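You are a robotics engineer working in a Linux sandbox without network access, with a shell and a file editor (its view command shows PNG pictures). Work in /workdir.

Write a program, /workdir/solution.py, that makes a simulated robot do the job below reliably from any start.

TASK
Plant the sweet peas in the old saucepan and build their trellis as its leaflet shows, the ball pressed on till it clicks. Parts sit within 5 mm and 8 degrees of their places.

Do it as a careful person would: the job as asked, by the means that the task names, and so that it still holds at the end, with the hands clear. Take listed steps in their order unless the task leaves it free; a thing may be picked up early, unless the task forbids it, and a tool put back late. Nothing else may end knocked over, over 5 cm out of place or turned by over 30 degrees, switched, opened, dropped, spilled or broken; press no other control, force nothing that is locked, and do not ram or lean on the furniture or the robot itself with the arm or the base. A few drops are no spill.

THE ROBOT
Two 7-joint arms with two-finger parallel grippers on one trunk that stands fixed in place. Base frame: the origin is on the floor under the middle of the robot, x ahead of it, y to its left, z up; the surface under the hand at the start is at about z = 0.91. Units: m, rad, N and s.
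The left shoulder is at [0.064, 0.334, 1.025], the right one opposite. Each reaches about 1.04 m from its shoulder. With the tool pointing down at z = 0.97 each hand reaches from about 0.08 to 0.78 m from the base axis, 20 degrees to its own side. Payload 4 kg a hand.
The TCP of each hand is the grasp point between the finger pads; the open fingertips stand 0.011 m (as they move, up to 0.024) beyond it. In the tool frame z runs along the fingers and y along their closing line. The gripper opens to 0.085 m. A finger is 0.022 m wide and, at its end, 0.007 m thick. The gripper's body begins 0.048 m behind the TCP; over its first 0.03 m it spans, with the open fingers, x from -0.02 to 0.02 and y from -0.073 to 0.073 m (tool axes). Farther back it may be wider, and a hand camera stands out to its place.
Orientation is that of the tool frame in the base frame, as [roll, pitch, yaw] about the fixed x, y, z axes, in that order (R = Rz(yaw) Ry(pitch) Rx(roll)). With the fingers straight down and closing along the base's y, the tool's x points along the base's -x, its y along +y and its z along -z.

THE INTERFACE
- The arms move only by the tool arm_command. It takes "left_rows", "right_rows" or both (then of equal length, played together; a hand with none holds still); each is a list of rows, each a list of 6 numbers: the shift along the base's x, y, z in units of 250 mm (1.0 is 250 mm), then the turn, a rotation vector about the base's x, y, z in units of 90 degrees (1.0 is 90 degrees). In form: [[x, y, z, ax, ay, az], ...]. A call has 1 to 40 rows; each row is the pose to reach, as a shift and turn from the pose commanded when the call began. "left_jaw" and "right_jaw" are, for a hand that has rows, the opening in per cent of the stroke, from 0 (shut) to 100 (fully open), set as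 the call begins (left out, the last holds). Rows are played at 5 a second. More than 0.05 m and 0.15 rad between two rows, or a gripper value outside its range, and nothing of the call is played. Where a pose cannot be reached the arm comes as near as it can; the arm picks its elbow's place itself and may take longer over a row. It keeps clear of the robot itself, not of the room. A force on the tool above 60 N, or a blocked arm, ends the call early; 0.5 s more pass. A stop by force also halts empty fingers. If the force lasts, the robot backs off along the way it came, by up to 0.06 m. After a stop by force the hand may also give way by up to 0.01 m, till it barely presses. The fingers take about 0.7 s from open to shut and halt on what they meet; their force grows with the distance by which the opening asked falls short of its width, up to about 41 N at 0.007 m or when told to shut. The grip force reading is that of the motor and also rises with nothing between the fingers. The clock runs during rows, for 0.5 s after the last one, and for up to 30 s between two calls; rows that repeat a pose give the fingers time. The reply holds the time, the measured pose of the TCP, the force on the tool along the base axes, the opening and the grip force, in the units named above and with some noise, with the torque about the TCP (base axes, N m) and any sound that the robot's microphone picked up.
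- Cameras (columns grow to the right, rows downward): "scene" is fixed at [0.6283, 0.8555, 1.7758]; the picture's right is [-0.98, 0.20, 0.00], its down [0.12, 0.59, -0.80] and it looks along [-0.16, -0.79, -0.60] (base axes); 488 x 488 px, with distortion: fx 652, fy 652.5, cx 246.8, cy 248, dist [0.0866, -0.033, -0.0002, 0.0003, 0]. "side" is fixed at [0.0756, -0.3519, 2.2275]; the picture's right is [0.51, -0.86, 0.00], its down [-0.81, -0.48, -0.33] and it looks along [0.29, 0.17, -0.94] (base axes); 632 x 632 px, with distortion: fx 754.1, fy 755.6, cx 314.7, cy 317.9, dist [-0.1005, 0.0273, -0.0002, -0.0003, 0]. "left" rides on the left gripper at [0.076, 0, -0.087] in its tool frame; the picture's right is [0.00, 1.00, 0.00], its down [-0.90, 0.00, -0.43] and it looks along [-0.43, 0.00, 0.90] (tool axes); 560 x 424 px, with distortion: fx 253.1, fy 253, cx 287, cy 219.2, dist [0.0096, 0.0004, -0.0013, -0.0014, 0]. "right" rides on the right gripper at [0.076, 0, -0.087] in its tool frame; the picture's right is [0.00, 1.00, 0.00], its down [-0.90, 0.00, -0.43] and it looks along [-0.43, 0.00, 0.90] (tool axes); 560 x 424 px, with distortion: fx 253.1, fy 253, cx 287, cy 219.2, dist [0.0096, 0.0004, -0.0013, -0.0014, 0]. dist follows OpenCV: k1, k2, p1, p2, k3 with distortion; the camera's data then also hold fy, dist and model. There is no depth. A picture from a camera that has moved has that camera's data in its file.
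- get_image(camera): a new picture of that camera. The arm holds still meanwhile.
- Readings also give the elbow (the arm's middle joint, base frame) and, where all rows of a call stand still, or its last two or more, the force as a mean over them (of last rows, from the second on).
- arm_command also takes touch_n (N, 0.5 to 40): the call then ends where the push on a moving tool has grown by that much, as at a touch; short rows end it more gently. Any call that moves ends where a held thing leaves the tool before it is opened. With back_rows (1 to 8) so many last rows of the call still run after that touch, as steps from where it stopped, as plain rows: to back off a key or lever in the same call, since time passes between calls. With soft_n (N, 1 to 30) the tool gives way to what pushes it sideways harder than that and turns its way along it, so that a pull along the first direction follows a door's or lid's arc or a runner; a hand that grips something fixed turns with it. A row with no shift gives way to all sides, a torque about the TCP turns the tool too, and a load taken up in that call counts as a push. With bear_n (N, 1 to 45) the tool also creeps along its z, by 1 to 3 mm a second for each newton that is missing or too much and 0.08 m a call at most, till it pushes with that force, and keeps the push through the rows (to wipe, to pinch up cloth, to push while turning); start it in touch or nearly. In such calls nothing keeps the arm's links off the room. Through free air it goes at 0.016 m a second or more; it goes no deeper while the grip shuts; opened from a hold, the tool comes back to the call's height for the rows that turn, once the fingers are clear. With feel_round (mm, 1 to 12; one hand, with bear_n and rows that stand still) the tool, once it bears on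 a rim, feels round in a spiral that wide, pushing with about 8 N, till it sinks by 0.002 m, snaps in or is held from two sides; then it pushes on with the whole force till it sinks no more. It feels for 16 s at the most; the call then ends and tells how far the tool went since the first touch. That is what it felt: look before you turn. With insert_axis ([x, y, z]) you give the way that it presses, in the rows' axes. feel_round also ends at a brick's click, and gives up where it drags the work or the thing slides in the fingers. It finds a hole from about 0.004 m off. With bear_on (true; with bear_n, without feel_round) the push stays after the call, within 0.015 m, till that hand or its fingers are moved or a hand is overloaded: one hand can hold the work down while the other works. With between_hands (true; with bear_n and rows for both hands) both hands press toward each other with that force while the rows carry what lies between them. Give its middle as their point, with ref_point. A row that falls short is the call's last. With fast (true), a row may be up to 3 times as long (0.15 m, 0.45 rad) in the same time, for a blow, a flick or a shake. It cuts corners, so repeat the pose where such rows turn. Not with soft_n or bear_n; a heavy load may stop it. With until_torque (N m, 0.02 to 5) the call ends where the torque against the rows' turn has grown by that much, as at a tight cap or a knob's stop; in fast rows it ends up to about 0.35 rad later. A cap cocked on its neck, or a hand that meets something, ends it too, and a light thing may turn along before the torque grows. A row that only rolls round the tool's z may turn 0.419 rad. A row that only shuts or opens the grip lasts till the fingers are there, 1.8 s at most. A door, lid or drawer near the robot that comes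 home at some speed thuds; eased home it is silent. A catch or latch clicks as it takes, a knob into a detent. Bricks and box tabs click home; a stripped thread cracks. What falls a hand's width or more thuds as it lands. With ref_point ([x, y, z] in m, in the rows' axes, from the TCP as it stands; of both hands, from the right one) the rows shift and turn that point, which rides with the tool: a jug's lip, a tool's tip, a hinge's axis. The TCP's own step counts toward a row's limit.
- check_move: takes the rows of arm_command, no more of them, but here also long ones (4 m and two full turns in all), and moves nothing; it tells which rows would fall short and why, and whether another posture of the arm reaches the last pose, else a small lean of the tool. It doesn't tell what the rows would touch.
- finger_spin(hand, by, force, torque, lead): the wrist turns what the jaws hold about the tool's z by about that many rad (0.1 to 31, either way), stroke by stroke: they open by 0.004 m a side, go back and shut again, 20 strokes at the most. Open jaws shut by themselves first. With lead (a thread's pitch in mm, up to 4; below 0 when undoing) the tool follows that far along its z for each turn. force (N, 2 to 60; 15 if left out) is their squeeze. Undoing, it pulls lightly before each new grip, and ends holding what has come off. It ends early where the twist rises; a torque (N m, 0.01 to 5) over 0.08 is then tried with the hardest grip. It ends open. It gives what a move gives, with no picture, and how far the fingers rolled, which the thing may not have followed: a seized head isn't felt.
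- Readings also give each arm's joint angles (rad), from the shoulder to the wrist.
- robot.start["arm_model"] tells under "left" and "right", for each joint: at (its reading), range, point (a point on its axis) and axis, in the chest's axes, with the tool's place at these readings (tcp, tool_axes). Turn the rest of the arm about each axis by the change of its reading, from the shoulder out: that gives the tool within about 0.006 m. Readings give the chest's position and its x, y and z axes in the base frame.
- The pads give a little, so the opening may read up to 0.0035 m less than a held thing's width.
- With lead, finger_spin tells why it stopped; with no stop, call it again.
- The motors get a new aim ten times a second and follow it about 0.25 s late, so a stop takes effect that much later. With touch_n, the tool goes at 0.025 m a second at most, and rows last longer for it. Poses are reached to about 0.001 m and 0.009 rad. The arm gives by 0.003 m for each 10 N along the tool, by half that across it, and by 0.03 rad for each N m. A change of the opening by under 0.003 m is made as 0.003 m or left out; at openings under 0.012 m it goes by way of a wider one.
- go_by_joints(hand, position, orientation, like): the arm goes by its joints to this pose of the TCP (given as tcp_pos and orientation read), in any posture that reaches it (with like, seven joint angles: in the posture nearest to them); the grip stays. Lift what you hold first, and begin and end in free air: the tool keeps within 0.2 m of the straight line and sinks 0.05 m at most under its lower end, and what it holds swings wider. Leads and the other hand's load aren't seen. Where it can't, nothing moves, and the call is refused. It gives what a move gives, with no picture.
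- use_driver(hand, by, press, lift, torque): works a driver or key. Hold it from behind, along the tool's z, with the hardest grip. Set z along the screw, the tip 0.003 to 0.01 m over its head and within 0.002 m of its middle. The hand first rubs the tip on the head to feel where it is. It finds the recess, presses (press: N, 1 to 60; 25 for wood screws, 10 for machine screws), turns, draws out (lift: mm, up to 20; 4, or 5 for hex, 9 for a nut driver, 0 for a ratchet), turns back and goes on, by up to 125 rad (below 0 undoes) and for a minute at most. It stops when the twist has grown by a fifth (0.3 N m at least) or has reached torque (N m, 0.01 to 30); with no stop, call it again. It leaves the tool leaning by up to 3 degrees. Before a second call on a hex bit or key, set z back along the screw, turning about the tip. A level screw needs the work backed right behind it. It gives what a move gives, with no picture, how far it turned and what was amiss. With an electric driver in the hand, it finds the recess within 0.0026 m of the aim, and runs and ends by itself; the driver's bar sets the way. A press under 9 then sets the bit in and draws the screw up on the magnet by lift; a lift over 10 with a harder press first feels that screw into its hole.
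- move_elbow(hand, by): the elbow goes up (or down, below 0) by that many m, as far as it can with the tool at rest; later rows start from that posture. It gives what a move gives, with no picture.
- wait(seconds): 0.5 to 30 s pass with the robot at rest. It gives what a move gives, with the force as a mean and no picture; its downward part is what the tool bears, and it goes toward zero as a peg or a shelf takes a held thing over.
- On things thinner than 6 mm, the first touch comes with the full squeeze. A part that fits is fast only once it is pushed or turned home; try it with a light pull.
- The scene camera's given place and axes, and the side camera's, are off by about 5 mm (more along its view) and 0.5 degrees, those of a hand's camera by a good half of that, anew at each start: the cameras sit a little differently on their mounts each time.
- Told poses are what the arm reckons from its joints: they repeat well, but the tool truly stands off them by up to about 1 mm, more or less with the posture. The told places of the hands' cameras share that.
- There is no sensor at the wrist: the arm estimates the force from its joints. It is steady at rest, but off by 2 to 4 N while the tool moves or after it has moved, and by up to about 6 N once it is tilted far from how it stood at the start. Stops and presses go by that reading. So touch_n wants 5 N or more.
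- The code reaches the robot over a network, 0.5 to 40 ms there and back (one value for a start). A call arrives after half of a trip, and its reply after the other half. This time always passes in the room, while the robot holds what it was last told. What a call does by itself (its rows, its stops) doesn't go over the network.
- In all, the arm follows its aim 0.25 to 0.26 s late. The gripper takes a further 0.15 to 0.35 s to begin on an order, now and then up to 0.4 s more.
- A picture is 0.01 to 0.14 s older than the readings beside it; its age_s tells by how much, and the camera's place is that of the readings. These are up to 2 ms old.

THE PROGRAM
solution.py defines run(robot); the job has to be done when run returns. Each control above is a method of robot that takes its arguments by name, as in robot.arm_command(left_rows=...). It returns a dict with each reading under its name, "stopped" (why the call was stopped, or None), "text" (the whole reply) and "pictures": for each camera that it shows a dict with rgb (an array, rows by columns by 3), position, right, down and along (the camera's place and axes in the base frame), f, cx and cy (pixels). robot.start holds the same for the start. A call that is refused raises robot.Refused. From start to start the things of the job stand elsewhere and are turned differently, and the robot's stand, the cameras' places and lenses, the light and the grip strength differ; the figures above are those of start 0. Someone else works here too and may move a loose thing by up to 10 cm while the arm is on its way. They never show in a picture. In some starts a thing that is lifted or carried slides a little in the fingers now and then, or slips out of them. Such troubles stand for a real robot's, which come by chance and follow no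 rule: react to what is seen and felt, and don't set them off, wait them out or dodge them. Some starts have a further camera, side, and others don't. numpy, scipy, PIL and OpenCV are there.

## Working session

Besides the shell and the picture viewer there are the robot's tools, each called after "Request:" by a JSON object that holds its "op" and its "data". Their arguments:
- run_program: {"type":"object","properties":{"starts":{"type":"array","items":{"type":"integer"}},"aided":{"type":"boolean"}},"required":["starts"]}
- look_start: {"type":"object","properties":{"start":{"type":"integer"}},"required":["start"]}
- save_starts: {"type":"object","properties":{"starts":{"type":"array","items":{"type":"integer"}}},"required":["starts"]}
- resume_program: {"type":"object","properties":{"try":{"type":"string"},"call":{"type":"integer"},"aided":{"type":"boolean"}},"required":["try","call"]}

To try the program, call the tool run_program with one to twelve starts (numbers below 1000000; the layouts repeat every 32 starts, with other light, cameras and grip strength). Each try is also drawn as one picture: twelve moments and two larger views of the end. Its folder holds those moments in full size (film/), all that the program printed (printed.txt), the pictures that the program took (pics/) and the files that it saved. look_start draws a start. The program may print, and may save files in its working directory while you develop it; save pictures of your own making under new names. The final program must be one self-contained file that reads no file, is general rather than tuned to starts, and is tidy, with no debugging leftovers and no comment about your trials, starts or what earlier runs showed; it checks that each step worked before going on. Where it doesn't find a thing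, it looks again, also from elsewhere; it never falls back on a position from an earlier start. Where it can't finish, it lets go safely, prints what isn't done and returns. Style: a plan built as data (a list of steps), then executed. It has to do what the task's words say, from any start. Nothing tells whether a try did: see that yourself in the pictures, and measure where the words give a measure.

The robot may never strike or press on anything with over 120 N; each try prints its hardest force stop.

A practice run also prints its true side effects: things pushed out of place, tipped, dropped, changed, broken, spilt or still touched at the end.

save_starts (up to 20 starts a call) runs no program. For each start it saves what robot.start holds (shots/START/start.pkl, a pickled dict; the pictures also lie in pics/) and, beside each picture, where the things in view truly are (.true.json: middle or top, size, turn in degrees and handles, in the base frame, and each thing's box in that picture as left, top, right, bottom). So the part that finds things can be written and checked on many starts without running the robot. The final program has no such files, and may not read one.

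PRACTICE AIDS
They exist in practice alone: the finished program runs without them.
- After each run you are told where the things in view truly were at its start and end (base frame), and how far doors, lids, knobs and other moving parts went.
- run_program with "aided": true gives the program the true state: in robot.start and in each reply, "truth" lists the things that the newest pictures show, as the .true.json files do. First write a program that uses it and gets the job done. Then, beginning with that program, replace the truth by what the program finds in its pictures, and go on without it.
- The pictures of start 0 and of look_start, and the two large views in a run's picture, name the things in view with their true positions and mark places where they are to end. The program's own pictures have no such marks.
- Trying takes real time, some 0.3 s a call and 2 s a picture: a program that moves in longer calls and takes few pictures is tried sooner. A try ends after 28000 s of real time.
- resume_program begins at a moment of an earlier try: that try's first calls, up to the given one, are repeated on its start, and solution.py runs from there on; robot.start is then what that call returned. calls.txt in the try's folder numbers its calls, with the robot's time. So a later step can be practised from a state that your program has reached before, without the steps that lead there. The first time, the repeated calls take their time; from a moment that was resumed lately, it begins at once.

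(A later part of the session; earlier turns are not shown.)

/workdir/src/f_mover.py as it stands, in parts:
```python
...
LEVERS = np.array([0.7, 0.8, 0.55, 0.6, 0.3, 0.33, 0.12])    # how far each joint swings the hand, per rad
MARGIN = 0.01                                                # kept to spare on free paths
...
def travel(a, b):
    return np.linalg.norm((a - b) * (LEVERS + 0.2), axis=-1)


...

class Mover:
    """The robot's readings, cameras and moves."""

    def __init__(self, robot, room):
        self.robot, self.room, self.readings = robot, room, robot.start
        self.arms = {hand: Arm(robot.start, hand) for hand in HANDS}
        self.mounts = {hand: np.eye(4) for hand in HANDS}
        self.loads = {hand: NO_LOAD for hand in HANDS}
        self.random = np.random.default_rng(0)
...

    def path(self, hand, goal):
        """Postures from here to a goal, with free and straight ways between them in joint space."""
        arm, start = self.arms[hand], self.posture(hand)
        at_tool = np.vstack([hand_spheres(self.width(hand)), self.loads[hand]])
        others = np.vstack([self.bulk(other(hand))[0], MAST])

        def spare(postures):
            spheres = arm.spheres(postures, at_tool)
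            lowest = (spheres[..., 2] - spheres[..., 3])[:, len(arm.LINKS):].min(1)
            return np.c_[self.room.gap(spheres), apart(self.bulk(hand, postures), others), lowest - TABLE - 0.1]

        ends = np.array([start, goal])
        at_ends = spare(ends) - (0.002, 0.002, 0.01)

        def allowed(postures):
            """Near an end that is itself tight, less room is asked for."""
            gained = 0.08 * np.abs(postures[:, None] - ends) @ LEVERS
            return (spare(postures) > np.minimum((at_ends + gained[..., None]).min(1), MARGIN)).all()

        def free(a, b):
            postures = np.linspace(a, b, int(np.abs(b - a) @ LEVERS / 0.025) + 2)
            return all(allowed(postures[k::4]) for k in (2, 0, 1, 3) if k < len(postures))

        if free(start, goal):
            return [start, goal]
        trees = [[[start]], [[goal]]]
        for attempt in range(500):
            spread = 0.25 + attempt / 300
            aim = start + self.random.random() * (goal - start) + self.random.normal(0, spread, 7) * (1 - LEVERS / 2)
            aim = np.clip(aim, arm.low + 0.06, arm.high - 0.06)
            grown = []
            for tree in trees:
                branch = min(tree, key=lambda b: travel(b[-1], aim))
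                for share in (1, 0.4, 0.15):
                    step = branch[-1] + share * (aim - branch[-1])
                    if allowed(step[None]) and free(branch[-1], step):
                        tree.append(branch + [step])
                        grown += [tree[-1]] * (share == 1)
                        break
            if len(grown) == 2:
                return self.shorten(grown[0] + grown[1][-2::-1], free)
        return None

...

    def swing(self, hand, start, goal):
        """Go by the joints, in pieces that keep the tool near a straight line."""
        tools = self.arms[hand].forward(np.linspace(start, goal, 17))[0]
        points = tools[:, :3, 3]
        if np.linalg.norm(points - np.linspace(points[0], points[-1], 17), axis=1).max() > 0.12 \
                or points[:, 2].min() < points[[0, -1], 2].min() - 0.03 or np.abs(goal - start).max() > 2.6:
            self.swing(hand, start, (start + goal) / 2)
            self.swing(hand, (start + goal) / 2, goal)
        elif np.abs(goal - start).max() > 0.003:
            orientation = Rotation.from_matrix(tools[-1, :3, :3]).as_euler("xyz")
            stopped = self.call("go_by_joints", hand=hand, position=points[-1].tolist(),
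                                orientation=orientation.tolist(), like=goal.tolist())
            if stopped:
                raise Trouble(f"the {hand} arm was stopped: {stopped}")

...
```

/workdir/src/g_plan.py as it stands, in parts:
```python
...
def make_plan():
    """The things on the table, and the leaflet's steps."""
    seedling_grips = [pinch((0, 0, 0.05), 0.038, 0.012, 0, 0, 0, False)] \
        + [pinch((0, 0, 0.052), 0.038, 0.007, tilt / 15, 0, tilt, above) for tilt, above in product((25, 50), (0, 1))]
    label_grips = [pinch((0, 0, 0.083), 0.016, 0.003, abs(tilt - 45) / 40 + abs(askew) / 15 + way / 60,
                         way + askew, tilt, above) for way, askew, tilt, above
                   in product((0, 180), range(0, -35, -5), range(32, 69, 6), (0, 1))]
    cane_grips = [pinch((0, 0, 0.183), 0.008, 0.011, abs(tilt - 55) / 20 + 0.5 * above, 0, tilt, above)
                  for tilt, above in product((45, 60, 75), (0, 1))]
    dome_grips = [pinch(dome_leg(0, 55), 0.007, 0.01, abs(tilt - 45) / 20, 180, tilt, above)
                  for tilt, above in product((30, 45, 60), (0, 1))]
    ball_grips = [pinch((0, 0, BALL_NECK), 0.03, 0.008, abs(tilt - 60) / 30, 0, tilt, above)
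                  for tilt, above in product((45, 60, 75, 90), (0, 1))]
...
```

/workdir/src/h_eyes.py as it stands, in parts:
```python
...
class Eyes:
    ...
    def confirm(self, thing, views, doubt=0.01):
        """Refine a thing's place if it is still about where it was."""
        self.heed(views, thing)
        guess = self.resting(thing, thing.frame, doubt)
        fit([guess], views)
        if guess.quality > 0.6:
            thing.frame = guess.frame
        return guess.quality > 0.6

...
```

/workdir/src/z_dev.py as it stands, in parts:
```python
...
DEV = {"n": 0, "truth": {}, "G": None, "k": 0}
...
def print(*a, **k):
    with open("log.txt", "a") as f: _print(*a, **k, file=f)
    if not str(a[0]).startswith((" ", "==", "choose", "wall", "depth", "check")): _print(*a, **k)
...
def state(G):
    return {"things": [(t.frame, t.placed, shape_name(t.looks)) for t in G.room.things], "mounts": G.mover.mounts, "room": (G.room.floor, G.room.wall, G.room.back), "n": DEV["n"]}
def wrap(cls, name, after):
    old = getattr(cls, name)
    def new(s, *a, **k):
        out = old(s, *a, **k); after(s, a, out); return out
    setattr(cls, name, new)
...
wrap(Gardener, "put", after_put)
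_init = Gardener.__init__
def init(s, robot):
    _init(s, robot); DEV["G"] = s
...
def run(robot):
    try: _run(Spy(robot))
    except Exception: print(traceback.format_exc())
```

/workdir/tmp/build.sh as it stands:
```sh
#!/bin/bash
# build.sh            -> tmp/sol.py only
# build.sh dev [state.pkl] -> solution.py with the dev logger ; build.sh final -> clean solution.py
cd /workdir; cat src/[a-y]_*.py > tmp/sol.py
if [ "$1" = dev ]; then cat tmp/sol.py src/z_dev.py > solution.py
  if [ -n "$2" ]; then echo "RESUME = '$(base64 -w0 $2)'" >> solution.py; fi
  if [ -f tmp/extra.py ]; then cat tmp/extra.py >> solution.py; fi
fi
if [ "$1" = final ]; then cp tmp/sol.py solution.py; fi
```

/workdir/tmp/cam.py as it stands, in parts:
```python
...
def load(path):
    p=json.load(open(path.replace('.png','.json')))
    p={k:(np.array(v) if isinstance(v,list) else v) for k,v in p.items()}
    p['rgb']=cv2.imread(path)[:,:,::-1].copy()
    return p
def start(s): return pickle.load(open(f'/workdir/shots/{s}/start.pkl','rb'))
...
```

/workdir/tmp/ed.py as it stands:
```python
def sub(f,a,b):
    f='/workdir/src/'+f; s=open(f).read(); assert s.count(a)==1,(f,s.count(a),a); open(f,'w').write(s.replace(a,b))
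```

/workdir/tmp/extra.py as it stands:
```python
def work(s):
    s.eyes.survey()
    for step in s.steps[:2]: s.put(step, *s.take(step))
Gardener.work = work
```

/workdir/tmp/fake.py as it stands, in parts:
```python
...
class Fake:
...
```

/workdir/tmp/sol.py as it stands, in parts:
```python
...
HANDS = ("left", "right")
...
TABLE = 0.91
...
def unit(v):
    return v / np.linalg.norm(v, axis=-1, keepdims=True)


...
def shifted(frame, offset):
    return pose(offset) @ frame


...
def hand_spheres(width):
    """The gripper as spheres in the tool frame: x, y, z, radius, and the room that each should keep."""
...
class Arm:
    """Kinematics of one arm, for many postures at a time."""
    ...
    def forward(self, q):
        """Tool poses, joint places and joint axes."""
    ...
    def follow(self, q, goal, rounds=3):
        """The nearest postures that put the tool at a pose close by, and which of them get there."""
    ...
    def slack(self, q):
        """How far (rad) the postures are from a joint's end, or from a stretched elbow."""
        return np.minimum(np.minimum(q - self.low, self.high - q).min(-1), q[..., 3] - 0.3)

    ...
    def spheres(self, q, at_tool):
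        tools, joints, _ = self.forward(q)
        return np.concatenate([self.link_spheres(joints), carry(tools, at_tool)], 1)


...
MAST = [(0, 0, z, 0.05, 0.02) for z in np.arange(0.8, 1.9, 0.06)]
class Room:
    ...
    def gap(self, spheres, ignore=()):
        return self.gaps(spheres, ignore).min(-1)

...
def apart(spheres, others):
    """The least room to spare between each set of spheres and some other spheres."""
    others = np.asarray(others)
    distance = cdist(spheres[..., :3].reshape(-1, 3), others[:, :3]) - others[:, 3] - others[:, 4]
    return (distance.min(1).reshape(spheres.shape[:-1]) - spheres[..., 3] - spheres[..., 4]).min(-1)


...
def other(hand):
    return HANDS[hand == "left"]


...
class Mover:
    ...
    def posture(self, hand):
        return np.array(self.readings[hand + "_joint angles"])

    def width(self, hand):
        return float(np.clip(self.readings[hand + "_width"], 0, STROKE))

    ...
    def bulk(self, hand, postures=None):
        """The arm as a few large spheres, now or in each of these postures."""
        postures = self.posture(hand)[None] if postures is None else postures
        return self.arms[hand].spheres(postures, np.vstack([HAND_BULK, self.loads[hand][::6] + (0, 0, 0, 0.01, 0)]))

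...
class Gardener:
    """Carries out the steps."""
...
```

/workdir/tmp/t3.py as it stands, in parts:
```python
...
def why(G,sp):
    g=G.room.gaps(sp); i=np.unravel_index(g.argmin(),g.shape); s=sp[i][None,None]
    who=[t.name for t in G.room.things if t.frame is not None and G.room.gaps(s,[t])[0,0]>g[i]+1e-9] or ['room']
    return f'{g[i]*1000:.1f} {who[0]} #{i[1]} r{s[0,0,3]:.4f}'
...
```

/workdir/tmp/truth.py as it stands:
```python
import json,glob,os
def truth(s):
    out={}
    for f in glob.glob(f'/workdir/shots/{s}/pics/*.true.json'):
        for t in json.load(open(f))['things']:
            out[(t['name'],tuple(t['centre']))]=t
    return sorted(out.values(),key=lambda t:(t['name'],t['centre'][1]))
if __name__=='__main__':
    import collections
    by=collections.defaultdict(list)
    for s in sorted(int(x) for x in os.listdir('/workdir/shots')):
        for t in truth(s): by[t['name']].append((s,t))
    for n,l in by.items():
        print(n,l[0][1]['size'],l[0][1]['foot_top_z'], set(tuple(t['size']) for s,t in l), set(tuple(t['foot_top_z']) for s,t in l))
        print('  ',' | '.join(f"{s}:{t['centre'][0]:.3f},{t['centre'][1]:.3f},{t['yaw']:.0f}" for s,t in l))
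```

View /workdir/runs/009_start0/film.png

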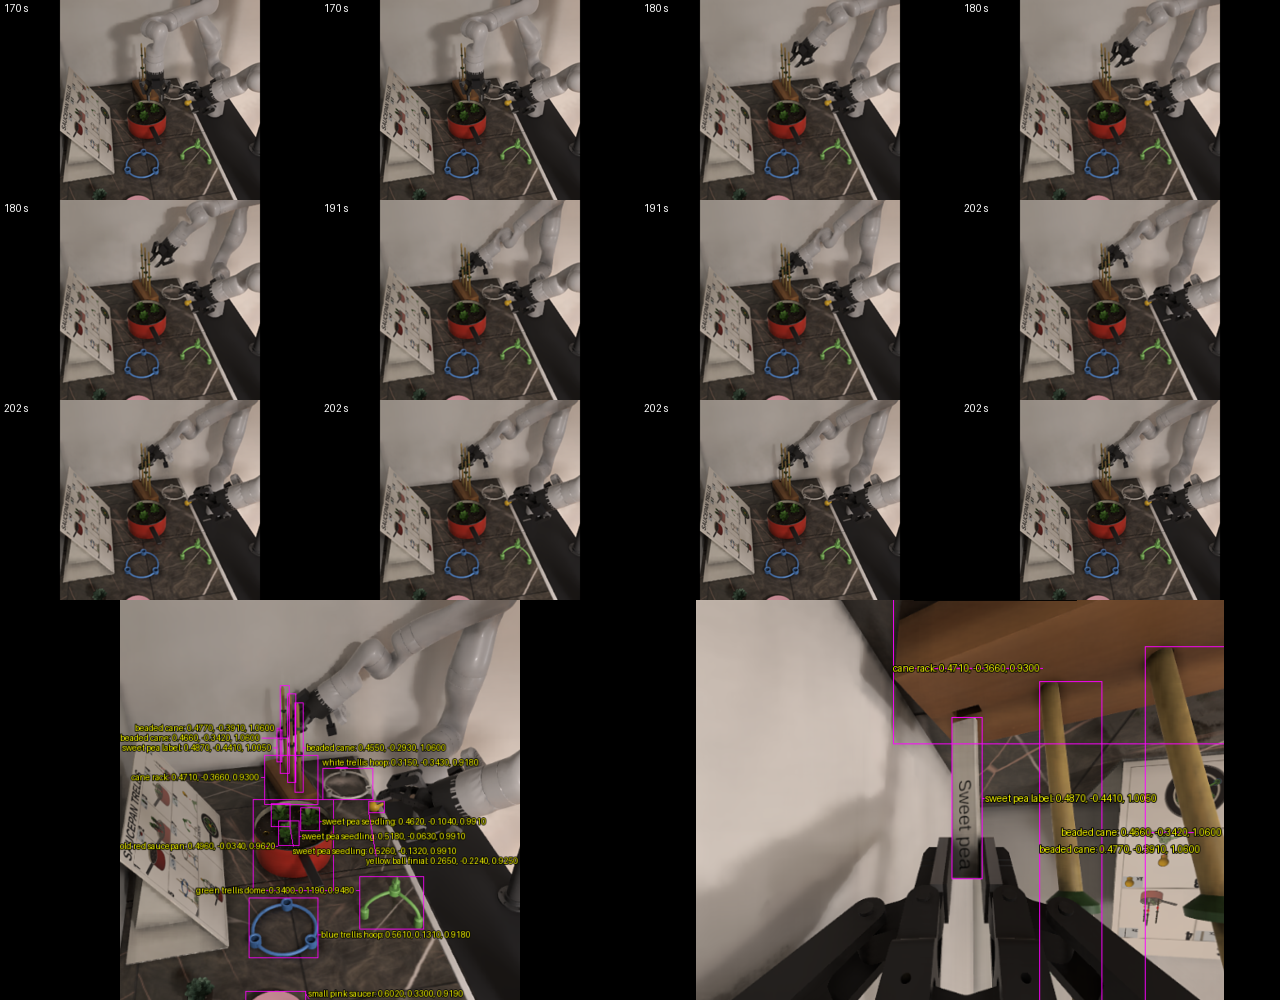

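```bash
cd /workdir/tmp; python - <<'E'
from ed import sub
sub('f_mover.py',"        trees = [[[start]], [[goal]]]\n","""        trees = [[[start]], [[goal]]]
        for tree, end in zip(trees, ends):
            tool = arm.forward(end[None])[0][0]
            for way in (Z, -tool[:3, 2], Z - tool[:3, 2], Z - X, Z + Y - X, Y - X, Y + Z):
                branch = [end]
                for distance in (0.03, 0.07, 0.12, 0.18):
                    (step,), (reached,) = arm.follow(branch[-1][None], shifted(tool, distance * unit(way)))
                    if not (reached and arm.slack(step) > 0.04 and free(branch[-1], step)):
                        break
                    branch = branch + [step]
                    tree.append(branch)
""")
sub('z_dev.py',"    except Exception: print(traceback.format_exc())","""    except Exception: print(traceback.format_exc()); dump("crash")""")
sub('z_dev.py',"_init = Gardener.__init__\n","""def dump(tag):
    G = DEV["G"]; st = state(G); st["readings"] = {k: v for k, v in G.mover.readings.items() if k not in ("pictures", "truth")}
    st["loads"] = G.mover.loads; st["path"] = DEV.get("path"); st["leeway"] = G.room.leeway; st["extra"] = {k: v for k, v in vars(G).items() if isinstance(v, (float, np.ndarray))}
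    pickle.dump(st, open(f"dump_{tag}.pkl", "wb"))
def after_path(s, a, out):
    DEV["path"] = a
    if out is None: print("  no path", a[0], DEV["n"]); dump(f"path{DEV['n']}")
wrap(Mover, "path", after_path)
_init = Gardener.__init__
""")
E
bash build.sh dev runs/006_start0/state_108.pkl
```

```text
(no output)
```

Request:
{"op": "resume_program", "data": {"try": "006_start0", "call": 108, "aided": true}}

```text
start 0: the program ran to its end; ended at 185 s after 7 calls; force stops 0; side effects: none; picture: runs/010_start0/film.png
truly, at the start (base frame, m): old red saucepan middle [0.496, -0.034, 0.962], turned -85.0 degrees; white trellis hoop middle [0.315, -0.343, 0.918], turned 177.0 degrees; sweet pea seedling middle [0.304, -0.021, 0.951], turned -93.0 degrees; blue trellis hoop middle [0.561, 0.131, 0.918], turned -73.0 degrees; sweet pea seedling middle [0.334, -0.111, 0.951], turned -55.0 degrees; beaded cane middle [0.477, -0.391, 1.06], turned -77.0 degrees; sweet pea label middle [0.487, -0.44, 0.962], turned -78.0 degrees; sweet pea seedling middle [0.33, -0.203, 0.951], turned -175.0 degrees; beaded cane middle [0.466, -0.342, 1.06], turned -77.0 degrees; beaded cane middle [0.455, -0.293, 1.06], turned -77.0 degrees; green trellis dome middle [0.34, 0.119, 0.948], turned -83.0 degrees; yellow ball finial middle [0.265, -0.224, 0.925], turned -154.0 degrees; cane rack middle [0.471, -0.366, 0.93], turned -78.0 degrees
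truly, at the end (base frame, m): old red saucepan middle [0.496, -0.034, 0.962], turned -85.0 degrees; white trellis hoop middle [0.315, -0.343, 0.918], turned 177.0 degrees; sweet pea seedling middle [0.462, -0.104, 0.991], turned -124.0 degrees; blue trellis hoop middle [0.561, 0.131, 0.918], turned -73.0 degrees; sweet pea seedling middle [0.518, -0.063, 0.991], turned -73.0 degrees; beaded cane middle [0.477, -0.391, 1.06], turned -77.0 degrees; sweet pea label middle [0.487, -0.44, 0.962], turned -78.0 degrees; sweet pea seedling middle [0.526, -0.132, 0.991], turned -171.0 degrees; beaded cane middle [0.466, -0.342, 1.06], turned -77.0 degrees; beaded cane middle [0.455, -0.293, 1.06], turned -77.0 degrees; green trellis dome middle [0.34, 0.119, 0.948], turned -83.0 degrees; yellow ball finial middle [0.265, -0.224, 0.925], turned -154.0 degrees; cane rack middle [0.471, -0.366, 0.93], turned -78.0 degrees
Traceback (most recent call last):
  File "solution.py", line 1504, in run
    try: _run(Spy(robot))
         ~~~~^^^^^^^^^^^^
  File "solution.py", line 1390, in run
    Gardener(robot).work()
    ~~~~~~~~~~~~~~~~~~~~^^
  File "solution.py", line 1509, in work
    for step in s.steps[:2]: s.put(step, *s.take(step))
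                                          ~~~~~~^^^^^^
  File "solution.py", line 1274, in take
    part, hand, grip, tools, route = self.choose(step, parts)
                                     ~~~~~~~~~~~^^^^^^^^^^^^^
  File "solution.py", line 1468, in new
    out = old(s, *a, **k); after(s, a, out); return out
  File "solution.py", line 1266, in choose
    raise Trouble(f"no grip fits the {parts[0].name}")
<run_path>.Trouble: no grip fits the label
```

```bash
cd /workdir; cat runs/010_start0/log.txt | head -5; ls runs/010_start0/pics; cd tmp; cat dev.py | head -60
```

```text
choose label right tilt 50 az -25 above 0 at [ 0.4865 -0.4402  0.9151]
  #109 t173 r arm jaw=35 p[ 0.46   -0.1036  1.077 ] F[-1.4 -0.2 -0.5] w0.0294 g0  
  fit 113_confirm_0: LABEL [0.3 0.3 -0.0|-0.1 0.1 0.4] 57/96
  #114 t185 l go_  p[0.3663 0.0836 1.2431] F[ 0.3 -1.3 -1.2] w0.0851 g0  qerr 0.13
Traceback (most recent call last):
132_right.json
132_right.png
138_right.json
138_right.png
140_left.json
140_left.png
import time,sys
from sol import *
import cam, mont
from truth import truth
np.set_printoptions(precision=4,suppress=True,linewidth=170)
def tool_of(d,h): return pose(d[h+'_tcp_pos'],Rotation.from_euler('xyz',d[h+'_orientation']).as_matrix())
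def start_views(s):
    d=cam.start(s); sp=np.vstack([Arm(d,h).spheres(np.array([d[h+'_joint angles']]),hand_spheres(d[h+'_width']))[0] for h in HANDS])
    return [View(d['pictures'][h],h,np.eye(4),sp) for h in HANDS]
_d=cam.start(0); MOUNT=inverse(tool_of(_d,'left'))@camera_pose(_d['pictures']['left'])
def file_view(f,width=0.085,corr=np.eye(4)):
    p=cam.load(f); h='left' if 'left' in f else 'right'
    return View(p,h,corr,carry((camera_pose(p)@inverse(MOUNT))[None],hand_spheres(width))[0])
def draw(view,items,sc=2,crop=False):
    im=mont.g(np.clip(view.image,0,255))[:,:,::-1].copy(); im[view.free<0.5]//=2
    im=cv2.resize(im,None,fx=sc,fy=sc,interpolation=cv2.INTER_CUBIC); allp=[]
    for shape,frame in items:
        pts,nr,col=outline(shape,frame,view,view.frame)
        if not len(pts): continue
        uv=view.project(place(frame,pts))[0]; f,c=edges(view,uv,nr,col,2.5*shape.rough//0.5*0.5); allp.append(uv)
        for p,ff,cc in zip(uv,f,c):
            cv2.circle(im,tuple(np.round(((p+0.5)*sc-0.5)*16).astype(int)),12,(0,255,0) if cc>0.5 and abs(ff)<1.2*shape.rough else (0,0,255),-1,cv2.LINE_AA,4)
    if crop and allp:
        a=np.vstack(allp); lo=np.maximum((a.min(0)-20)*sc,0).astype(int); hi=((a.max(0)+20)*sc).astype(int); im=im[lo[1]:hi[1],lo[0]:hi[0]]
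    return cv2.rotate(im,cv2.ROTATE_180)
def true_frames(T):
    out={}
    for t in T:
        n=t['name']; c=np.array(t['centre']); R=turn(Z,t['yaw']+90); b=np.r_[c[:2],t['foot_top_z'][0]]
        off={'old red saucepan':(0,-0.0655,0),'green trellis dome':(-0.016,0,0),'blue trellis hoop':(-0.004,0,0),'white trellis hoop':(-0.003,0,0)}.get(n,(0,0,0))
        out.setdefault(n,[]).append(shifted(R@pose(off),b))
    return out
```

```bash
cd /workdir/tmp; python - <<'E'
from ed import sub
sub('h_eyes.py',"""        if guess.quality > 0.6:
            thing.frame = guess.frame
        return guess.quality > 0.6""","""        if guess.quality > 0.4:
            thing.frame = guess.frame
        return guess.quality > 0.4""")
E
bash build.sh dev runs/006_start0/state_108.pkl
```

```text
(no output)
```

Request:
{"op": "resume_program", "data": {"try": "006_start0", "call": 108, "aided": true}}

```text
start 0: the program ran to its end; ended at 212 s after 18 calls; force stops 0; side effects: st label is still touched; picture: runs/011_start0/film.png
truly, at the start (base frame, m): old red saucepan middle [0.496, -0.034, 0.962], turned -85.0 degrees; white trellis hoop middle [0.315, -0.343, 0.918], turned 177.0 degrees; sweet pea seedling middle [0.304, -0.021, 0.951], turned -93.0 degrees; blue trellis hoop middle [0.561, 0.131, 0.918], turned -73.0 degrees; sweet pea seedling middle [0.334, -0.111, 0.951], turned -55.0 degrees; beaded cane middle [0.477, -0.391, 1.06], turned -77.0 degrees; sweet pea label middle [0.487, -0.44, 0.962], turned -78.0 degrees; sweet pea seedling middle [0.33, -0.203, 0.951], turned -175.0 degrees; beaded cane middle [0.466, -0.342, 1.06], turned -77.0 degrees; beaded cane middle [0.455, -0.293, 1.06], turned -77.0 degrees; green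 trellis dome middle [0.34, 0.119, 0.948], turned -83.0 degrees; yellow ball finial middle [0.265, -0.224, 0.925], turned -154.0 degrees; cane rack middle [0.471, -0.366, 0.93], turned -78.0 degrees
truly, at the end (base frame, m): old red saucepan middle [0.496, -0.034, 0.962], turned -85.0 degrees; white trellis hoop middle [0.315, -0.343, 0.918], turned 177.0 degrees; sweet pea seedling middle [0.462, -0.104, 0.991], turned -124.0 degrees; blue trellis hoop middle [0.561, 0.131, 0.918], turned -73.0 degrees; sweet pea seedling middle [0.518, -0.063, 0.991], turned -73.0 degrees; beaded cane middle [0.476, -0.391, 1.06], turned -77.0 degrees; sweet pea label middle [0.158, 0.017, 0.891], turned 18.0 degrees; sweet pea seedling middle [0.526, -0.132, 0.991], turned -171.0 degrees; beaded cane middle [0.466, -0.342, 1.06], turned -77.0 degrees; beaded cane middle [0.455, -0.293, 1.06], turned -77.0 degrees; green trellis dome middle [0.34, 0.119, 0.948], turned -83.0 degrees; yellow ball finial middle [0.265, -0.224, 0.925], turned -154.0 degrees; small pink saucer middle [0.602, 0.33, 0.919], turned -90.0 degrees
Traceback (most recent call last):
  File "solution.py", line 1504, in run
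    try: _run(Spy(robot))
         ~~~~^^^^^^^^^^^^
  File "solution.py", line 1390, in run
    Gardener(robot).work()
    ~~~~~~~~~~~~~~~~~~~~^^
  File "solution.py", line 1509, in work
    for step in s.steps[:2]: s.put(step, *s.take(step))
                             ~~~~~^^^^^^^^^^^^^^^^^^^^^
  File "solution.py", line 1468, in new
    out = old(s, *a, **k); after(s, a, out); return out
  File "solution.py", line 1348, in put
    mover.go(hand, route)
    ~~~~~~~~^^^^^^^^^^^^^
  File "solution.py", line 891, in go
    self.swing(hand, start, goal)
    ~~~~~~~~~~^^^^^^^^^^^^^^^^^^^
  File "solution.py", line 870, in swing
    self.swing(hand, start, (start + goal) / 2)
    ~~~~~~~~~~^^^^^^^^^^^^^^^^^^^^^^^^^^^^^^^^^
  File "solution.py", line 877, in swing
    raise Trouble(f"the {hand} arm was stopped: {stopped}")
<run_path>.Trouble: the right arm was stopped: stopped (right hand): the held thing left the tool; the commanded pose is now the measured one
```

```bash
cd /workdir; cat runs/011_start0/log.txt | cut -c1-220
```

```text
choose label right tilt 50 az -25 above 0 at [ 0.4865 -0.4402  0.9151]
  #109 t173 r arm jaw=35 p[ 0.46   -0.1036  1.077 ] F[-1.3 -0.1 -0.5] w0.0294 g0  
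  fit 113_confirm_0: LABEL [0.1 0.1 0.0|-0.1 0.1 0.1] 59/95
  #115 t184 r arm touch=8 p[ 0.4706 -0.4371  1.0115] F[ 0.2 -0.8 -1.7] w0.0294 g0  
  #116 t186 r arm jaw=9 p[ 0.4706 -0.4371  1.0116] F[ 0.2 -0.9 -1.6] w0.0166 g33  
  no path right 118
  #126 t212 r go_  p[ 0.4324 -0.1735  1.6171] F[ 1.  -1.8 -4.2] w0.0070 g0 stopped (right hand): the held thing left the tool  heard: thud
Traceback (most recent call last):
  File "solution.py", line 1504, in run
    try: _run(Spy(robot))
         ~~~~^^^^^^^^^^^^
  File "solution.py", line 1390, in run
    Gardener(robot).work()
    ~~~~~~~~~~~~~~~~~~~~^^
  File "solution.py", line 1509, in work
    for step in s.steps[:2]: s.put(step, *s.take(step))
                             ~~~~~^^^^^^^^^^^^^^^^^^^^^
  File "solution.py", line 1468, in new
    out = old(s, *a, **k); after(s, a, out); return out
  File "solution.py", line 1348, in put
    mover.go(hand, route)
    ~~~~~~~~^^^^^^^^^^^^^
  File "solution.py", line 891, in go
    self.swing(hand, start, goal)
    ~~~~~~~~~~^^^^^^^^^^^^^^^^^^^
  File "solution.py", line 870, in swing
    self.swing(hand, start, (start + goal) / 2)
    ~~~~~~~~~~^^^^^^^^^^^^^^^^^^^^^^^^^^^^^^^^^
  File "solution.py", line 877, in swing
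    raise Trouble(f"the {hand} arm was stopped: {stopped}")
<run_path>.Trouble: the right arm was stopped: stopped (right hand): the held thing left the tool; the commanded pose is now the measured one
```

View /workdir/runs/011_start0/film.png

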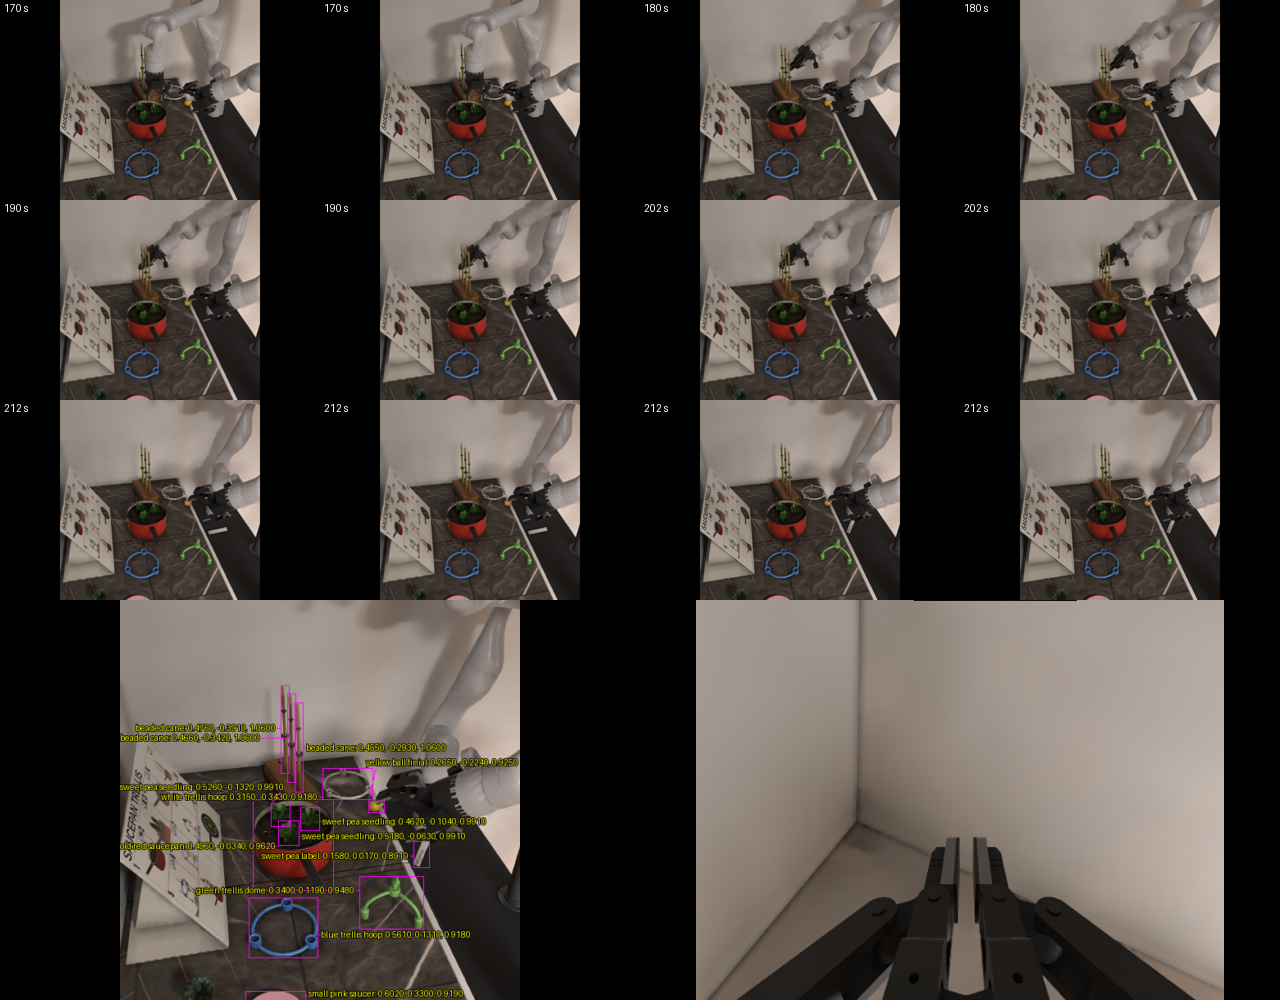

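```bash
cd /workdir; tail -14 runs/011_start0/calls.txt; cd tmp; cat >> diag.py <<'E'
E
cat > ld.py <<'E'
from fake import *
from t3 import why
import pickle,glob
def load_dump(run,tag):
    d=glob.glob(f'/workdir/runs/{run}*')[0]; n=int(d.split('start')[-1]); st=pickle.load(open(f'{d}/dump_{tag}.pkl','rb'))
    F=Fake(n if n<16 else 0)
    if 'start' in st: F.start=st['start']; F.arms={h:Arm(F.start,h) for h in HANDS}
    G=Gardener(F); G.room.floor,G.room.wall,G.room.back=st['room']; G.room.leeway=st['leeway']
    for t,(fr,p,l) in zip(G.room.things,st['things']): t.frame,t.placed,t.looks=fr,p,getattr(sol,l)
    F.r=dict(st['readings']); G.mover.readings=F.r; G.mover.loads=st['loads']; vars(G).update(st['extra']); return G,st
E
cat > t7.py <<'E'
from ld import *
G,st=load_dump('011','path118'); h,goal=st['path']; m=G.mover; arm=m.arms[h]; q=m.posture(h); print(q,goal,arm.low,arm.high,sep='\n')
at=np.vstack([hand_spheres(m.width(h)),m.loads[h]])
for s in np.linspace(0,1,11):
    p=(q+s*(goal-q))[None]; print(f'{s:.1f}',arm.forward(p)[0][0][:3,3],why(G,arm.spheres(p,at)),apart(m.bulk(h,p),m.bulk(other(h))[0]),apart(m.bulk(h,p),MAST))
E
python t7.py
```

```text
113 181.2 s get_image
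114 182.0 s arm_command
115 184.3 s arm_command
116 185.5 s arm_command
117 187.2 s arm_command
118 189.9 s go_by_joints
119 195.8 s go_by_joints
120 201.5 s go_by_joints
121 202.5 s go_by_joints
122 204.0 s go_by_joints
123 205.3 s go_by_joints
124 207.2 s go_by_joints
125 209.3 s go_by_joints
126 212.5 s go_by_joints
[-0.887 -0.157 -0.449  2.347 -1.281  0.253 -1.765]
[-0.0272  0.1826 -1.2772  1.8468 -2.0757 -1.4302 -1.8796]
[-3.0543 -2.1991 -3.0543  0.0349 -3.0543 -2.042  -3.0543]
[3.0543 2.1991 3.0543 2.5307 3.0543 2.042  3.0543]
0.0 [ 0.4705 -0.4378  1.0537] 2.5 room #96 r0.0085 [0.3802] [0.1147]
0.1 [ 0.505  -0.4219  1.0746] -2.7 cane 3 #24 r0.0200 [0.3893] [0.1291]
0.2 [ 0.5331 -0.3977  1.0946] -21.4 cane 3 #23 r0.0200 [0.3743] [0.1425]
0.3 [ 0.553  -0.3672  1.1124] -25.4 cane 2 #18 r0.0240 [0.3401] [0.1547]
0.4 [ 0.5637 -0.3323  1.1268] -37.5 cane 1 #14 r0.0410 [0.3029] [0.1657]
0.5 [ 0.5645 -0.295   1.1371] -15.6 cane 1 #14 r0.0410 [0.2637] [0.1752]
0.6 [ 0.5553 -0.2571  1.1433] 12.1 cane 1 #119 r0.0085 [0.2239] [0.1822]
0.7 [ 0.5361 -0.2203  1.1457] 21.4 cane 1 #96 r0.0085 [0.1855] [0.1676]
0.8 [ 0.5074 -0.1866  1.1453] 33.6 saucepan #224 r0.0040 [0.151] [0.1439]
0.9 [ 0.4701 -0.1575  1.1435] 33.9 saucepan #235 r0.0040 [0.1241] [0.1078]
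1.0 [ 0.4255 -0.1348  1.1422] 29.4 saucepan #235 r0.0040 [0.1086] [0.0704]
```

```bash
cd /workdir; cat > solution.py <<'E'
def run(robot):
    print(robot.start["t"], robot.start["right_width"])
    for k in range(10):
        r = robot.wait(seconds=4)
        print(r["t"], r["right_width"], r["right_grip_force"], r["stopped"])
        if k % 3 == 0: robot.get_image(camera="right")
E
```

```text
(no output)
```

Request:
{"op": "resume_program", "data": {"try": "011_start0", "call": 117}}

```text
start 0: the program ran to its end; ended at 233 s after 14 calls; force stops 0; side effects: st label is still touched; picture: runs/012_start0/film.png
truly, at the start (base frame, m): old red saucepan middle [0.496, -0.034, 0.962], turned -85.0 degrees; white trellis hoop middle [0.315, -0.343, 0.918], turned 177.0 degrees; sweet pea seedling middle [0.304, -0.021, 0.951], turned -93.0 degrees; blue trellis hoop middle [0.561, 0.131, 0.918], turned -73.0 degrees; sweet pea seedling middle [0.334, -0.111, 0.951], turned -55.0 degrees; beaded cane middle [0.477, -0.391, 1.06], turned -77.0 degrees; sweet pea label middle [0.487, -0.44, 0.962], turned -78.0 degrees; sweet pea seedling middle [0.33, -0.203, 0.951], turned -175.0 degrees; beaded cane middle [0.466, -0.342, 1.06], turned -77.0 degrees; beaded cane middle [0.455, -0.293, 1.06], turned -77.0 degrees; green trellis dome middle [0.34, 0.119, 0.948], turned -83.0 degrees; yellow ball finial middle [0.265, -0.224, 0.925], turned -154.0 degrees; cane rack middle [0.471, -0.366, 0.93], turned -78.0 degrees
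truly, at the end (base frame, m): old red saucepan middle [0.496, -0.034, 0.962], turned -85.0 degrees; white trellis hoop middle [0.315, -0.343, 0.918], turned 177.0 degrees; sweet pea seedling middle [0.462, -0.104, 0.991], turned -124.0 degrees; blue trellis hoop middle [0.561, 0.131, 0.918], turned -73.0 degrees; sweet pea seedling middle [0.518, -0.063, 0.991], turned -73.0 degrees; beaded cane middle [0.476, -0.391, 1.06], turned -77.0 degrees; sweet pea label middle [0.487, -0.44, 1.005], turned -78.0 degrees; sweet pea seedling middle [0.526, -0.132, 0.991], turned -171.0 degrees; beaded cane middle [0.466, -0.342, 1.06], turned -77.0 degrees; beaded cane middle [0.455, -0.293, 1.06], turned -77.0 degrees; green trellis dome middle [0.34, 0.119, 0.948], turned -83.0 degrees; yellow ball finial middle [0.265, -0.224, 0.925], turned -154.0 degrees; cane rack middle [0.471, -0.366, 0.93], turned -78.0 degrees; trellis leaflet middle [0.766, -0.06, 1.043], turned -90.0 degrees; small pink saucer middle [0.602, 0.33, 0.919], turned -90.0 degrees
187.2 0.0166
191.8 0.0166 32.2 None
196.4 0.0166 32.3 None
200.9 0.0166 32.4 None
205.4 0.0166 32.6 None
210.0 0.0166 32.8 None
214.6 0.0166 32.8 None
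219.1 0.0166 33.1 None
223.7 0.0166 33.0 None
228.2 0.0163 32.7 None
232.8 0.0163 32.4 None
```

```bash
cd /workdir; cat > solution.py <<'E'
def run(robot):
    s = robot.start
    print(s["t"], s["right_width"], s["right_grip_force"], s["right_tcp_pos"], s["right_orientation"], s["right_joint angles"])
    robot.get_image(camera="right")
E
```

```text
(no output)
```

Request:
{"op": "resume_program", "data": {"try": "011_start0", "call": 125}}

```text
start 0: the program ran to its end; ended at 209 s after 1 calls; force stops 0; side effects: st label is still touched; picture: runs/013_start0/film.png
truly, at the start (base frame, m): old red saucepan middle [0.496, -0.034, 0.962], turned -85.0 degrees; white trellis hoop middle [0.315, -0.343, 0.918], turned 177.0 degrees; sweet pea seedling middle [0.304, -0.021, 0.951], turned -93.0 degrees; blue trellis hoop middle [0.561, 0.131, 0.918], turned -73.0 degrees; sweet pea seedling middle [0.334, -0.111, 0.951], turned -55.0 degrees; beaded cane middle [0.477, -0.391, 1.06], turned -77.0 degrees; sweet pea label middle [0.487, -0.44, 0.962], turned -78.0 degrees; sweet pea seedling middle [0.33, -0.203, 0.951], turned -175.0 degrees; beaded cane middle [0.466, -0.342, 1.06], turned -77.0 degrees; beaded cane middle [0.455, -0.293, 1.06], turned -77.0 degrees; green trellis dome middle [0.34, 0.119, 0.948], turned -83.0 degrees; yellow ball finial middle [0.265, -0.224, 0.925], turned -154.0 degrees; cane rack middle [0.471, -0.366, 0.93], turned -78.0 degrees
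truly, at the end (base frame, m): old red saucepan middle [0.496, -0.034, 0.962], turned -85.0 degrees; white trellis hoop middle [0.315, -0.343, 0.918], turned 177.0 degrees; sweet pea seedling middle [0.462, -0.104, 0.991], turned -124.0 degrees; blue trellis hoop middle [0.561, 0.131, 0.918], turned -73.0 degrees; sweet pea seedling middle [0.518, -0.063, 0.991], turned -73.0 degrees; beaded cane middle [0.476, -0.391, 1.06], turned -77.0 degrees; sweet pea label middle [0.097, -0.251, 1.873], turned 156.0 degrees; sweet pea seedling middle [0.526, -0.132, 0.991], turned -171.0 degrees; beaded cane middle [0.466, -0.342, 1.06], turned -77.0 degrees; beaded cane middle [0.455, -0.293, 1.06], turned -77.0 degrees; green trellis dome middle [0.34, 0.119, 0.948], turned -83.0 degrees; yellow ball finial middle [0.265, -0.224, 0.925], turned -154.0 degrees; small pink saucer middle [0.602, 0.33, 0.919], turned -90.0 degrees
209.3 0.0166 32.4 [0.0736, -0.2267, 1.8335] [-0.515, -0.045, -1.58] [-0.199, -0.845, -0.201, 1.403, -0.853, -0.084, -0.82]
```

```bash
cd /workdir/tmp; python - <<'E'
s=open('../src/f_mover.py').read()
a=s.index("    def path(self, hand, goal):"); b=s.index("    def swing(self")
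s=s[:a]+'''    def path(self, hand, goal):
        """Postures from here to a goal, with free and straight ways between them in joint space."""
        arm, load = self.arms[hand], self.loads[hand]
        at_tool = np.vstack([hand_spheres(self.width(hand)), load])
        others = np.vstack([self.bulk(other(hand))[0], MAST])

        def spare(postures):
            """Room to the things and the robot; the hand stays off the table, and a load low over it."""
            spheres = arm.spheres(postures, at_tool)
            lowest = (spheres[..., 2] - spheres[..., 3])[:, len(arm.LINKS):].min(1)
            x, _, z = spheres[:, -1, :3].T
            return np.c_[self.room.gap(spheres), apart(self.bulk(hand, postures), others), lowest - TABLE - 0.07,
                         np.minimum(x - 0.25, TABLE + 0.55 - z) if len(load) else np.ones(len(x))]

        ends = np.array([self.posture(hand), goal])
        at_ends = spare(ends) - (0.002, 0.002, 0.01, 0.03)

        def allowed(postures):
            """Near an end that is itself tight, less room is asked for."""
            gained = 0.06 * np.abs(postures[:, None] - ends) @ LEVERS
            return (spare(postures) > np.minimum((at_ends + gained[..., None]).min(1), MARGIN)).all(1)

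        return Pathfinder(arm, allowed, self.random).between(*ends)

'''+s[b:]
a=s.index("class Mover:")
s=s[:a]+'''class Pathfinder:
    """Grows two trees of free ways in joint space till they meet, then straightens the path."""

    def __init__(self, arm, allowed, random):
        self.arm, self.allowed, self.random = arm, allowed, random

    @staticmethod
    def steps(a, b):
        return np.linspace(a, b, int(np.abs(b - a) @ LEVERS / 0.025) + 2)[1:]

    def free(self, a, b):
        postures = self.steps(a, b)
        return all(self.allowed(postures[k::4]).all() for k in (1, 3, 0, 2) if k < len(postures))

    def extend(self, tree, aim, branch=None):
        """Grow a branch (the nearest, if none is given) toward an aim; returns it, or None if it is stuck."""
        branch = branch or tree[travel(np.array([b[-1] for b in tree]), aim).argmin()]
        postures = self.steps(branch[-1], aim)
        for first in range(0, len(postures), 6):
            good = self.allowed(postures[first:first + 6])
            if not good.all():
                postures = postures[:int(0.75 * (first + good.argmin()))]
                break
        if len(postures):
            tree.append(branch + [postures[-1]])
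            return tree[-1]
        return None

    def sprout(self, end):
        """A tree that begins with the straight ways out of a tight spot."""
        tree, tool = [[end]], self.arm.forward(end[None])[0][0]
        for way in (Z, -tool[:3, 2], Z - tool[:3, 2], Z - X, Z + Y - X):
            branch = [end]
            for distance in (0.03, 0.07, 0.12, 0.18, 0.25):
                (aim,), (reached,) = self.arm.follow(branch[-1][None], shifted(tool, distance * unit(way)))
                branch = reached and self.arm.slack(aim) > 0.04 and self.extend(tree, aim, branch)
                if not branch or (branch[-1] != aim).any():
                    break
        return tree

    def between(self, start, goal):
        if self.free(start, goal):
            return [start, goal]
        trees = [self.sprout(start), self.sprout(goal)]
        for attempt in range(500):
            tree, facing = trees[attempt % 2], trees[1 - attempt % 2]
            near = tree[self.random.integers(len(tree))][-1]
            near = near + self.random.random() ** 2 * (facing[0][0] - near)
            aim = near + self.random.normal(0, self.random.uniform(0.05, 0.3 + attempt / 500), 7) * (1 - LEVERS / 2)
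            branch = self.extend(tree, np.clip(aim, self.arm.low + 0.06, self.arm.high - 0.06))
            answer = branch and self.extend(facing, branch[-1])
            if answer and (answer[-1] == branch[-1]).all():
                path = branch + answer[-2::-1]
                return self.straighten(path[::-1] if attempt % 2 else path)
        return None

    def straighten(self, path):
        for _ in range(3):
            short = [0]
            while short[-1] < len(path) - 1:
                short.append(next(k for k in range(len(path) - 1, short[-1], -1)
                                  if k == short[-1] + 1 or self.free(path[short[-1]], path[k])))
            path = [path[k] for k in short]
            for k in range(1, len(path) - 1):
                legs = travel(np.array(path[k - 1:k + 1]), np.array(path[k:k + 2]))
                straight = path[k - 1] + legs[0] / legs.sum() * (path[k + 1] - path[k - 1])
                for share in [0.5, 0.25] + [0.7 * joint for joint in np.eye(7)]:
                    nearer = path[k] + share * (straight - path[k])
                    if travel(nearer, path[k]) > 0.04 and self.free(path[k - 1], nearer) and self.free(nearer, path[k + 1]):
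                        path[k] = nearer
        return path


'''+s[a:]
open('../src/f_mover.py','w').write(s)
E
bash build.sh; cat > t7.py <<'E'
from ld import *
G,st=load_dump('011','path118'); h,goal=st['path']; m=G.mover; arm=m.arms[h]
for k in range(5):
    t0=time.time(); p=m.path(h,goal); print(time.time()-t0, p and (len(p),travel(np.array(p[1:]),np.array(p[:-1])).sum(),travel(p[0],p[-1])))
    if p: print(arm.forward(np.array(p))[0][:,:3,3].round(2).tolist())
E
python t7.py
```

```text
1.9807937145233154 None
2.0068612098693848 None
1.9819979667663574 None
1.939359426498413 None
1.8862719535827637 (5, np.float64(2.1539964292047906), np.float64(1.4883327533078765))
[[0.47, -0.44, 1.05], [0.46, -0.43, 1.1], [0.45, -0.42, 1.25], [0.46, -0.14, 1.2], [0.43, -0.13, 1.14]]
```

```bash
cd /workdir/tmp; python - <<'E'
from ed import sub
sub('f_mover.py','''        def allowed(postures):
            """Near an end that is itself tight, less room is asked for."""
            gained = 0.06 * np.abs''','''        def allowed(postures):
            """Near an end that is itself tight, less room is asked for."""
            gained = widening * np.abs''')
sub('f_mover.py','''        return Pathfinder(arm, allowed, self.random).between(*ends)
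''','''        for widening in (0.06, 0.02, 0.008):
            path = Pathfinder(arm, allowed, self.random).between(*ends)
            if path:
                return path
        return None
''')
E
bash build.sh; python t7.py
```

```text
3.3413262367248535 (5, np.float64(2.1340671340532253), np.float64(1.4883327533078765))
[[0.47, -0.44, 1.05], [0.47, -0.43, 1.08], [0.44, -0.44, 1.15], [0.55, -0.37, 1.34], [0.43, -0.13, 1.14]]
3.561446189880371 (3, np.float64(2.413121436915263), np.float64(1.4883327533078765))
[[0.47, -0.44, 1.05], [0.34, -0.41, 1.32], [0.43, -0.13, 1.14]]
3.900858163833618 (5, np.float64(2.832311798856596), np.float64(1.4883327533078765))
[[0.47, -0.44, 1.05], [0.46, -0.43, 1.07], [0.44, -0.41, 1.2], [0.4, -0.16, 1.39], [0.43, -0.13, 1.14]]
2.0421011447906494 (5, np.float64(2.132092911360128), np.float64(1.4883327533078765))
[[0.47, -0.44, 1.05], [0.46, -0.43, 1.07], [0.4, -0.44, 1.23], [0.45, -0.13, 1.16], [0.43, -0.13, 1.14]]
3.5265724658966064 (4, np.float64(2.1046161827426717), np.float64(1.4883327533078765))
[[0.47, -0.44, 1.05], [0.45, -0.44, 1.16], [0.49, -0.4, 1.27], [0.43, -0.13, 1.14]]
```

```bash
cd /workdir/tmp; python - <<'E'
from ed import sub
sub('g_plan.py','abs(askew) / 15 + way / 60','abs(askew) / 15 + above + way / 60')
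E
bash build.sh dev runs/006_start0/state_108.pkl
```

```text
(no output)
```

Request:
{"op": "resume_program", "data": {"try": "006_start0", "call": 108, "aided": true}}

```text
start 0: the program ran to its end; ended at 197 s after 13 calls; force stops 0; side effects: st label is still touched; picture: runs/014_start0/film.png
truly, at the start (base frame, m): old red saucepan middle [0.496, -0.034, 0.962], turned -85.0 degrees; white trellis hoop middle [0.315, -0.343, 0.918], turned 177.0 degrees; sweet pea seedling middle [0.304, -0.021, 0.951], turned -93.0 degrees; blue trellis hoop middle [0.561, 0.131, 0.918], turned -73.0 degrees; sweet pea seedling middle [0.334, -0.111, 0.951], turned -55.0 degrees; beaded cane middle [0.477, -0.391, 1.06], turned -77.0 degrees; sweet pea label middle [0.487, -0.44, 0.962], turned -78.0 degrees; sweet pea seedling middle [0.33, -0.203, 0.951], turned -175.0 degrees; beaded cane middle [0.466, -0.342, 1.06], turned -77.0 degrees; beaded cane middle [0.455, -0.293, 1.06], turned -77.0 degrees; green trellis dome middle [0.34, 0.119, 0.948], turned -83.0 degrees; yellow ball finial middle [0.265, -0.224, 0.925], turned -154.0 degrees; cane rack middle [0.471, -0.366, 0.93], turned -78.0 degrees
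truly, at the end (base frame, m): old red saucepan middle [0.496, -0.034, 0.962], turned -85.0 degrees; white trellis hoop middle [0.315, -0.343, 0.918], turned 177.0 degrees; sweet pea seedling middle [0.462, -0.104, 0.991], turned -124.0 degrees; blue trellis hoop middle [0.561, 0.131, 0.918], turned -73.0 degrees; sweet pea seedling middle [0.518, -0.063, 0.991], turned -73.0 degrees; beaded cane middle [0.478, -0.39, 1.06], turned -78.0 degrees; sweet pea label middle [0.581, -0.429, 1.415], turned -93.0 degrees; sweet pea seedling middle [0.526, -0.132, 0.991], turned -171.0 degrees; beaded cane middle [0.466, -0.342, 1.06], turned -77.0 degrees; beaded cane middle [0.455, -0.293, 1.06], turned -77.0 degrees; green trellis dome middle [0.34, 0.119, 0.948], turned -83.0 degrees; yellow ball finial middle [0.265, -0.224, 0.925], turned -154.0 degrees; small pink saucer middle [0.602, 0.33, 0.919], turned -90.0 degrees
Traceback (most recent call last):
  File "solution.py", line 837, in call
    self.readings = getattr(self.robot, control)(**arguments)
                    ~~~~~~~~~~~~~~~~~~~~~~~~~~~~^^^^^^^^^^^^^
  File "solution.py", line 1440, in f
    try: out = getattr(s.r, name)(**k)
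               ~~~~~~~~~~~~~~~~~~^^^^^
Refused: it found no way there; nothing moved

The above exception was the direct cause of the following exception:

Traceback (most recent call last):
  File "solution.py", line 1537, in run
    try: _run(Spy(robot))
         ~~~~^^^^^^^^^^^^
  File "solution.py", line 1423, in run
    Gardener(robot).work()
    ~~~~~~~~~~~~~~~~~~~~^^
  File "solution.py", line 1542, in work
    for step in s.steps[:2]: s.put(step, *s.take(step))
                             ~~~~~^^^^^^^^^^^^^^^^^^^^^
  File "solution.py", line 1501, in new
    out = old(s, *a, **k); after(s, a, out); return out
  File "solution.py", line 1381, in put
    mover.go(hand, route)
    ~~~~~~~~^^^^^^^^^^^^^
  File "solution.py", line 924, in go
    self.swing(hand, start, goal)
    ~~~~~~~~~~^^^^^^^^^^^^^^^^^^^
  File "solution.py", line 907, in swing
    stopped = self.call("go_by_joints", hand=hand, position=points[-1].tolist(),
  File "solution.py", line 839, in call
    raise Trouble(f"the robot refused a move: {refusal}") from refusal
<run_path>.Trouble: the robot refused a move: it found no way there; nothing moved
```

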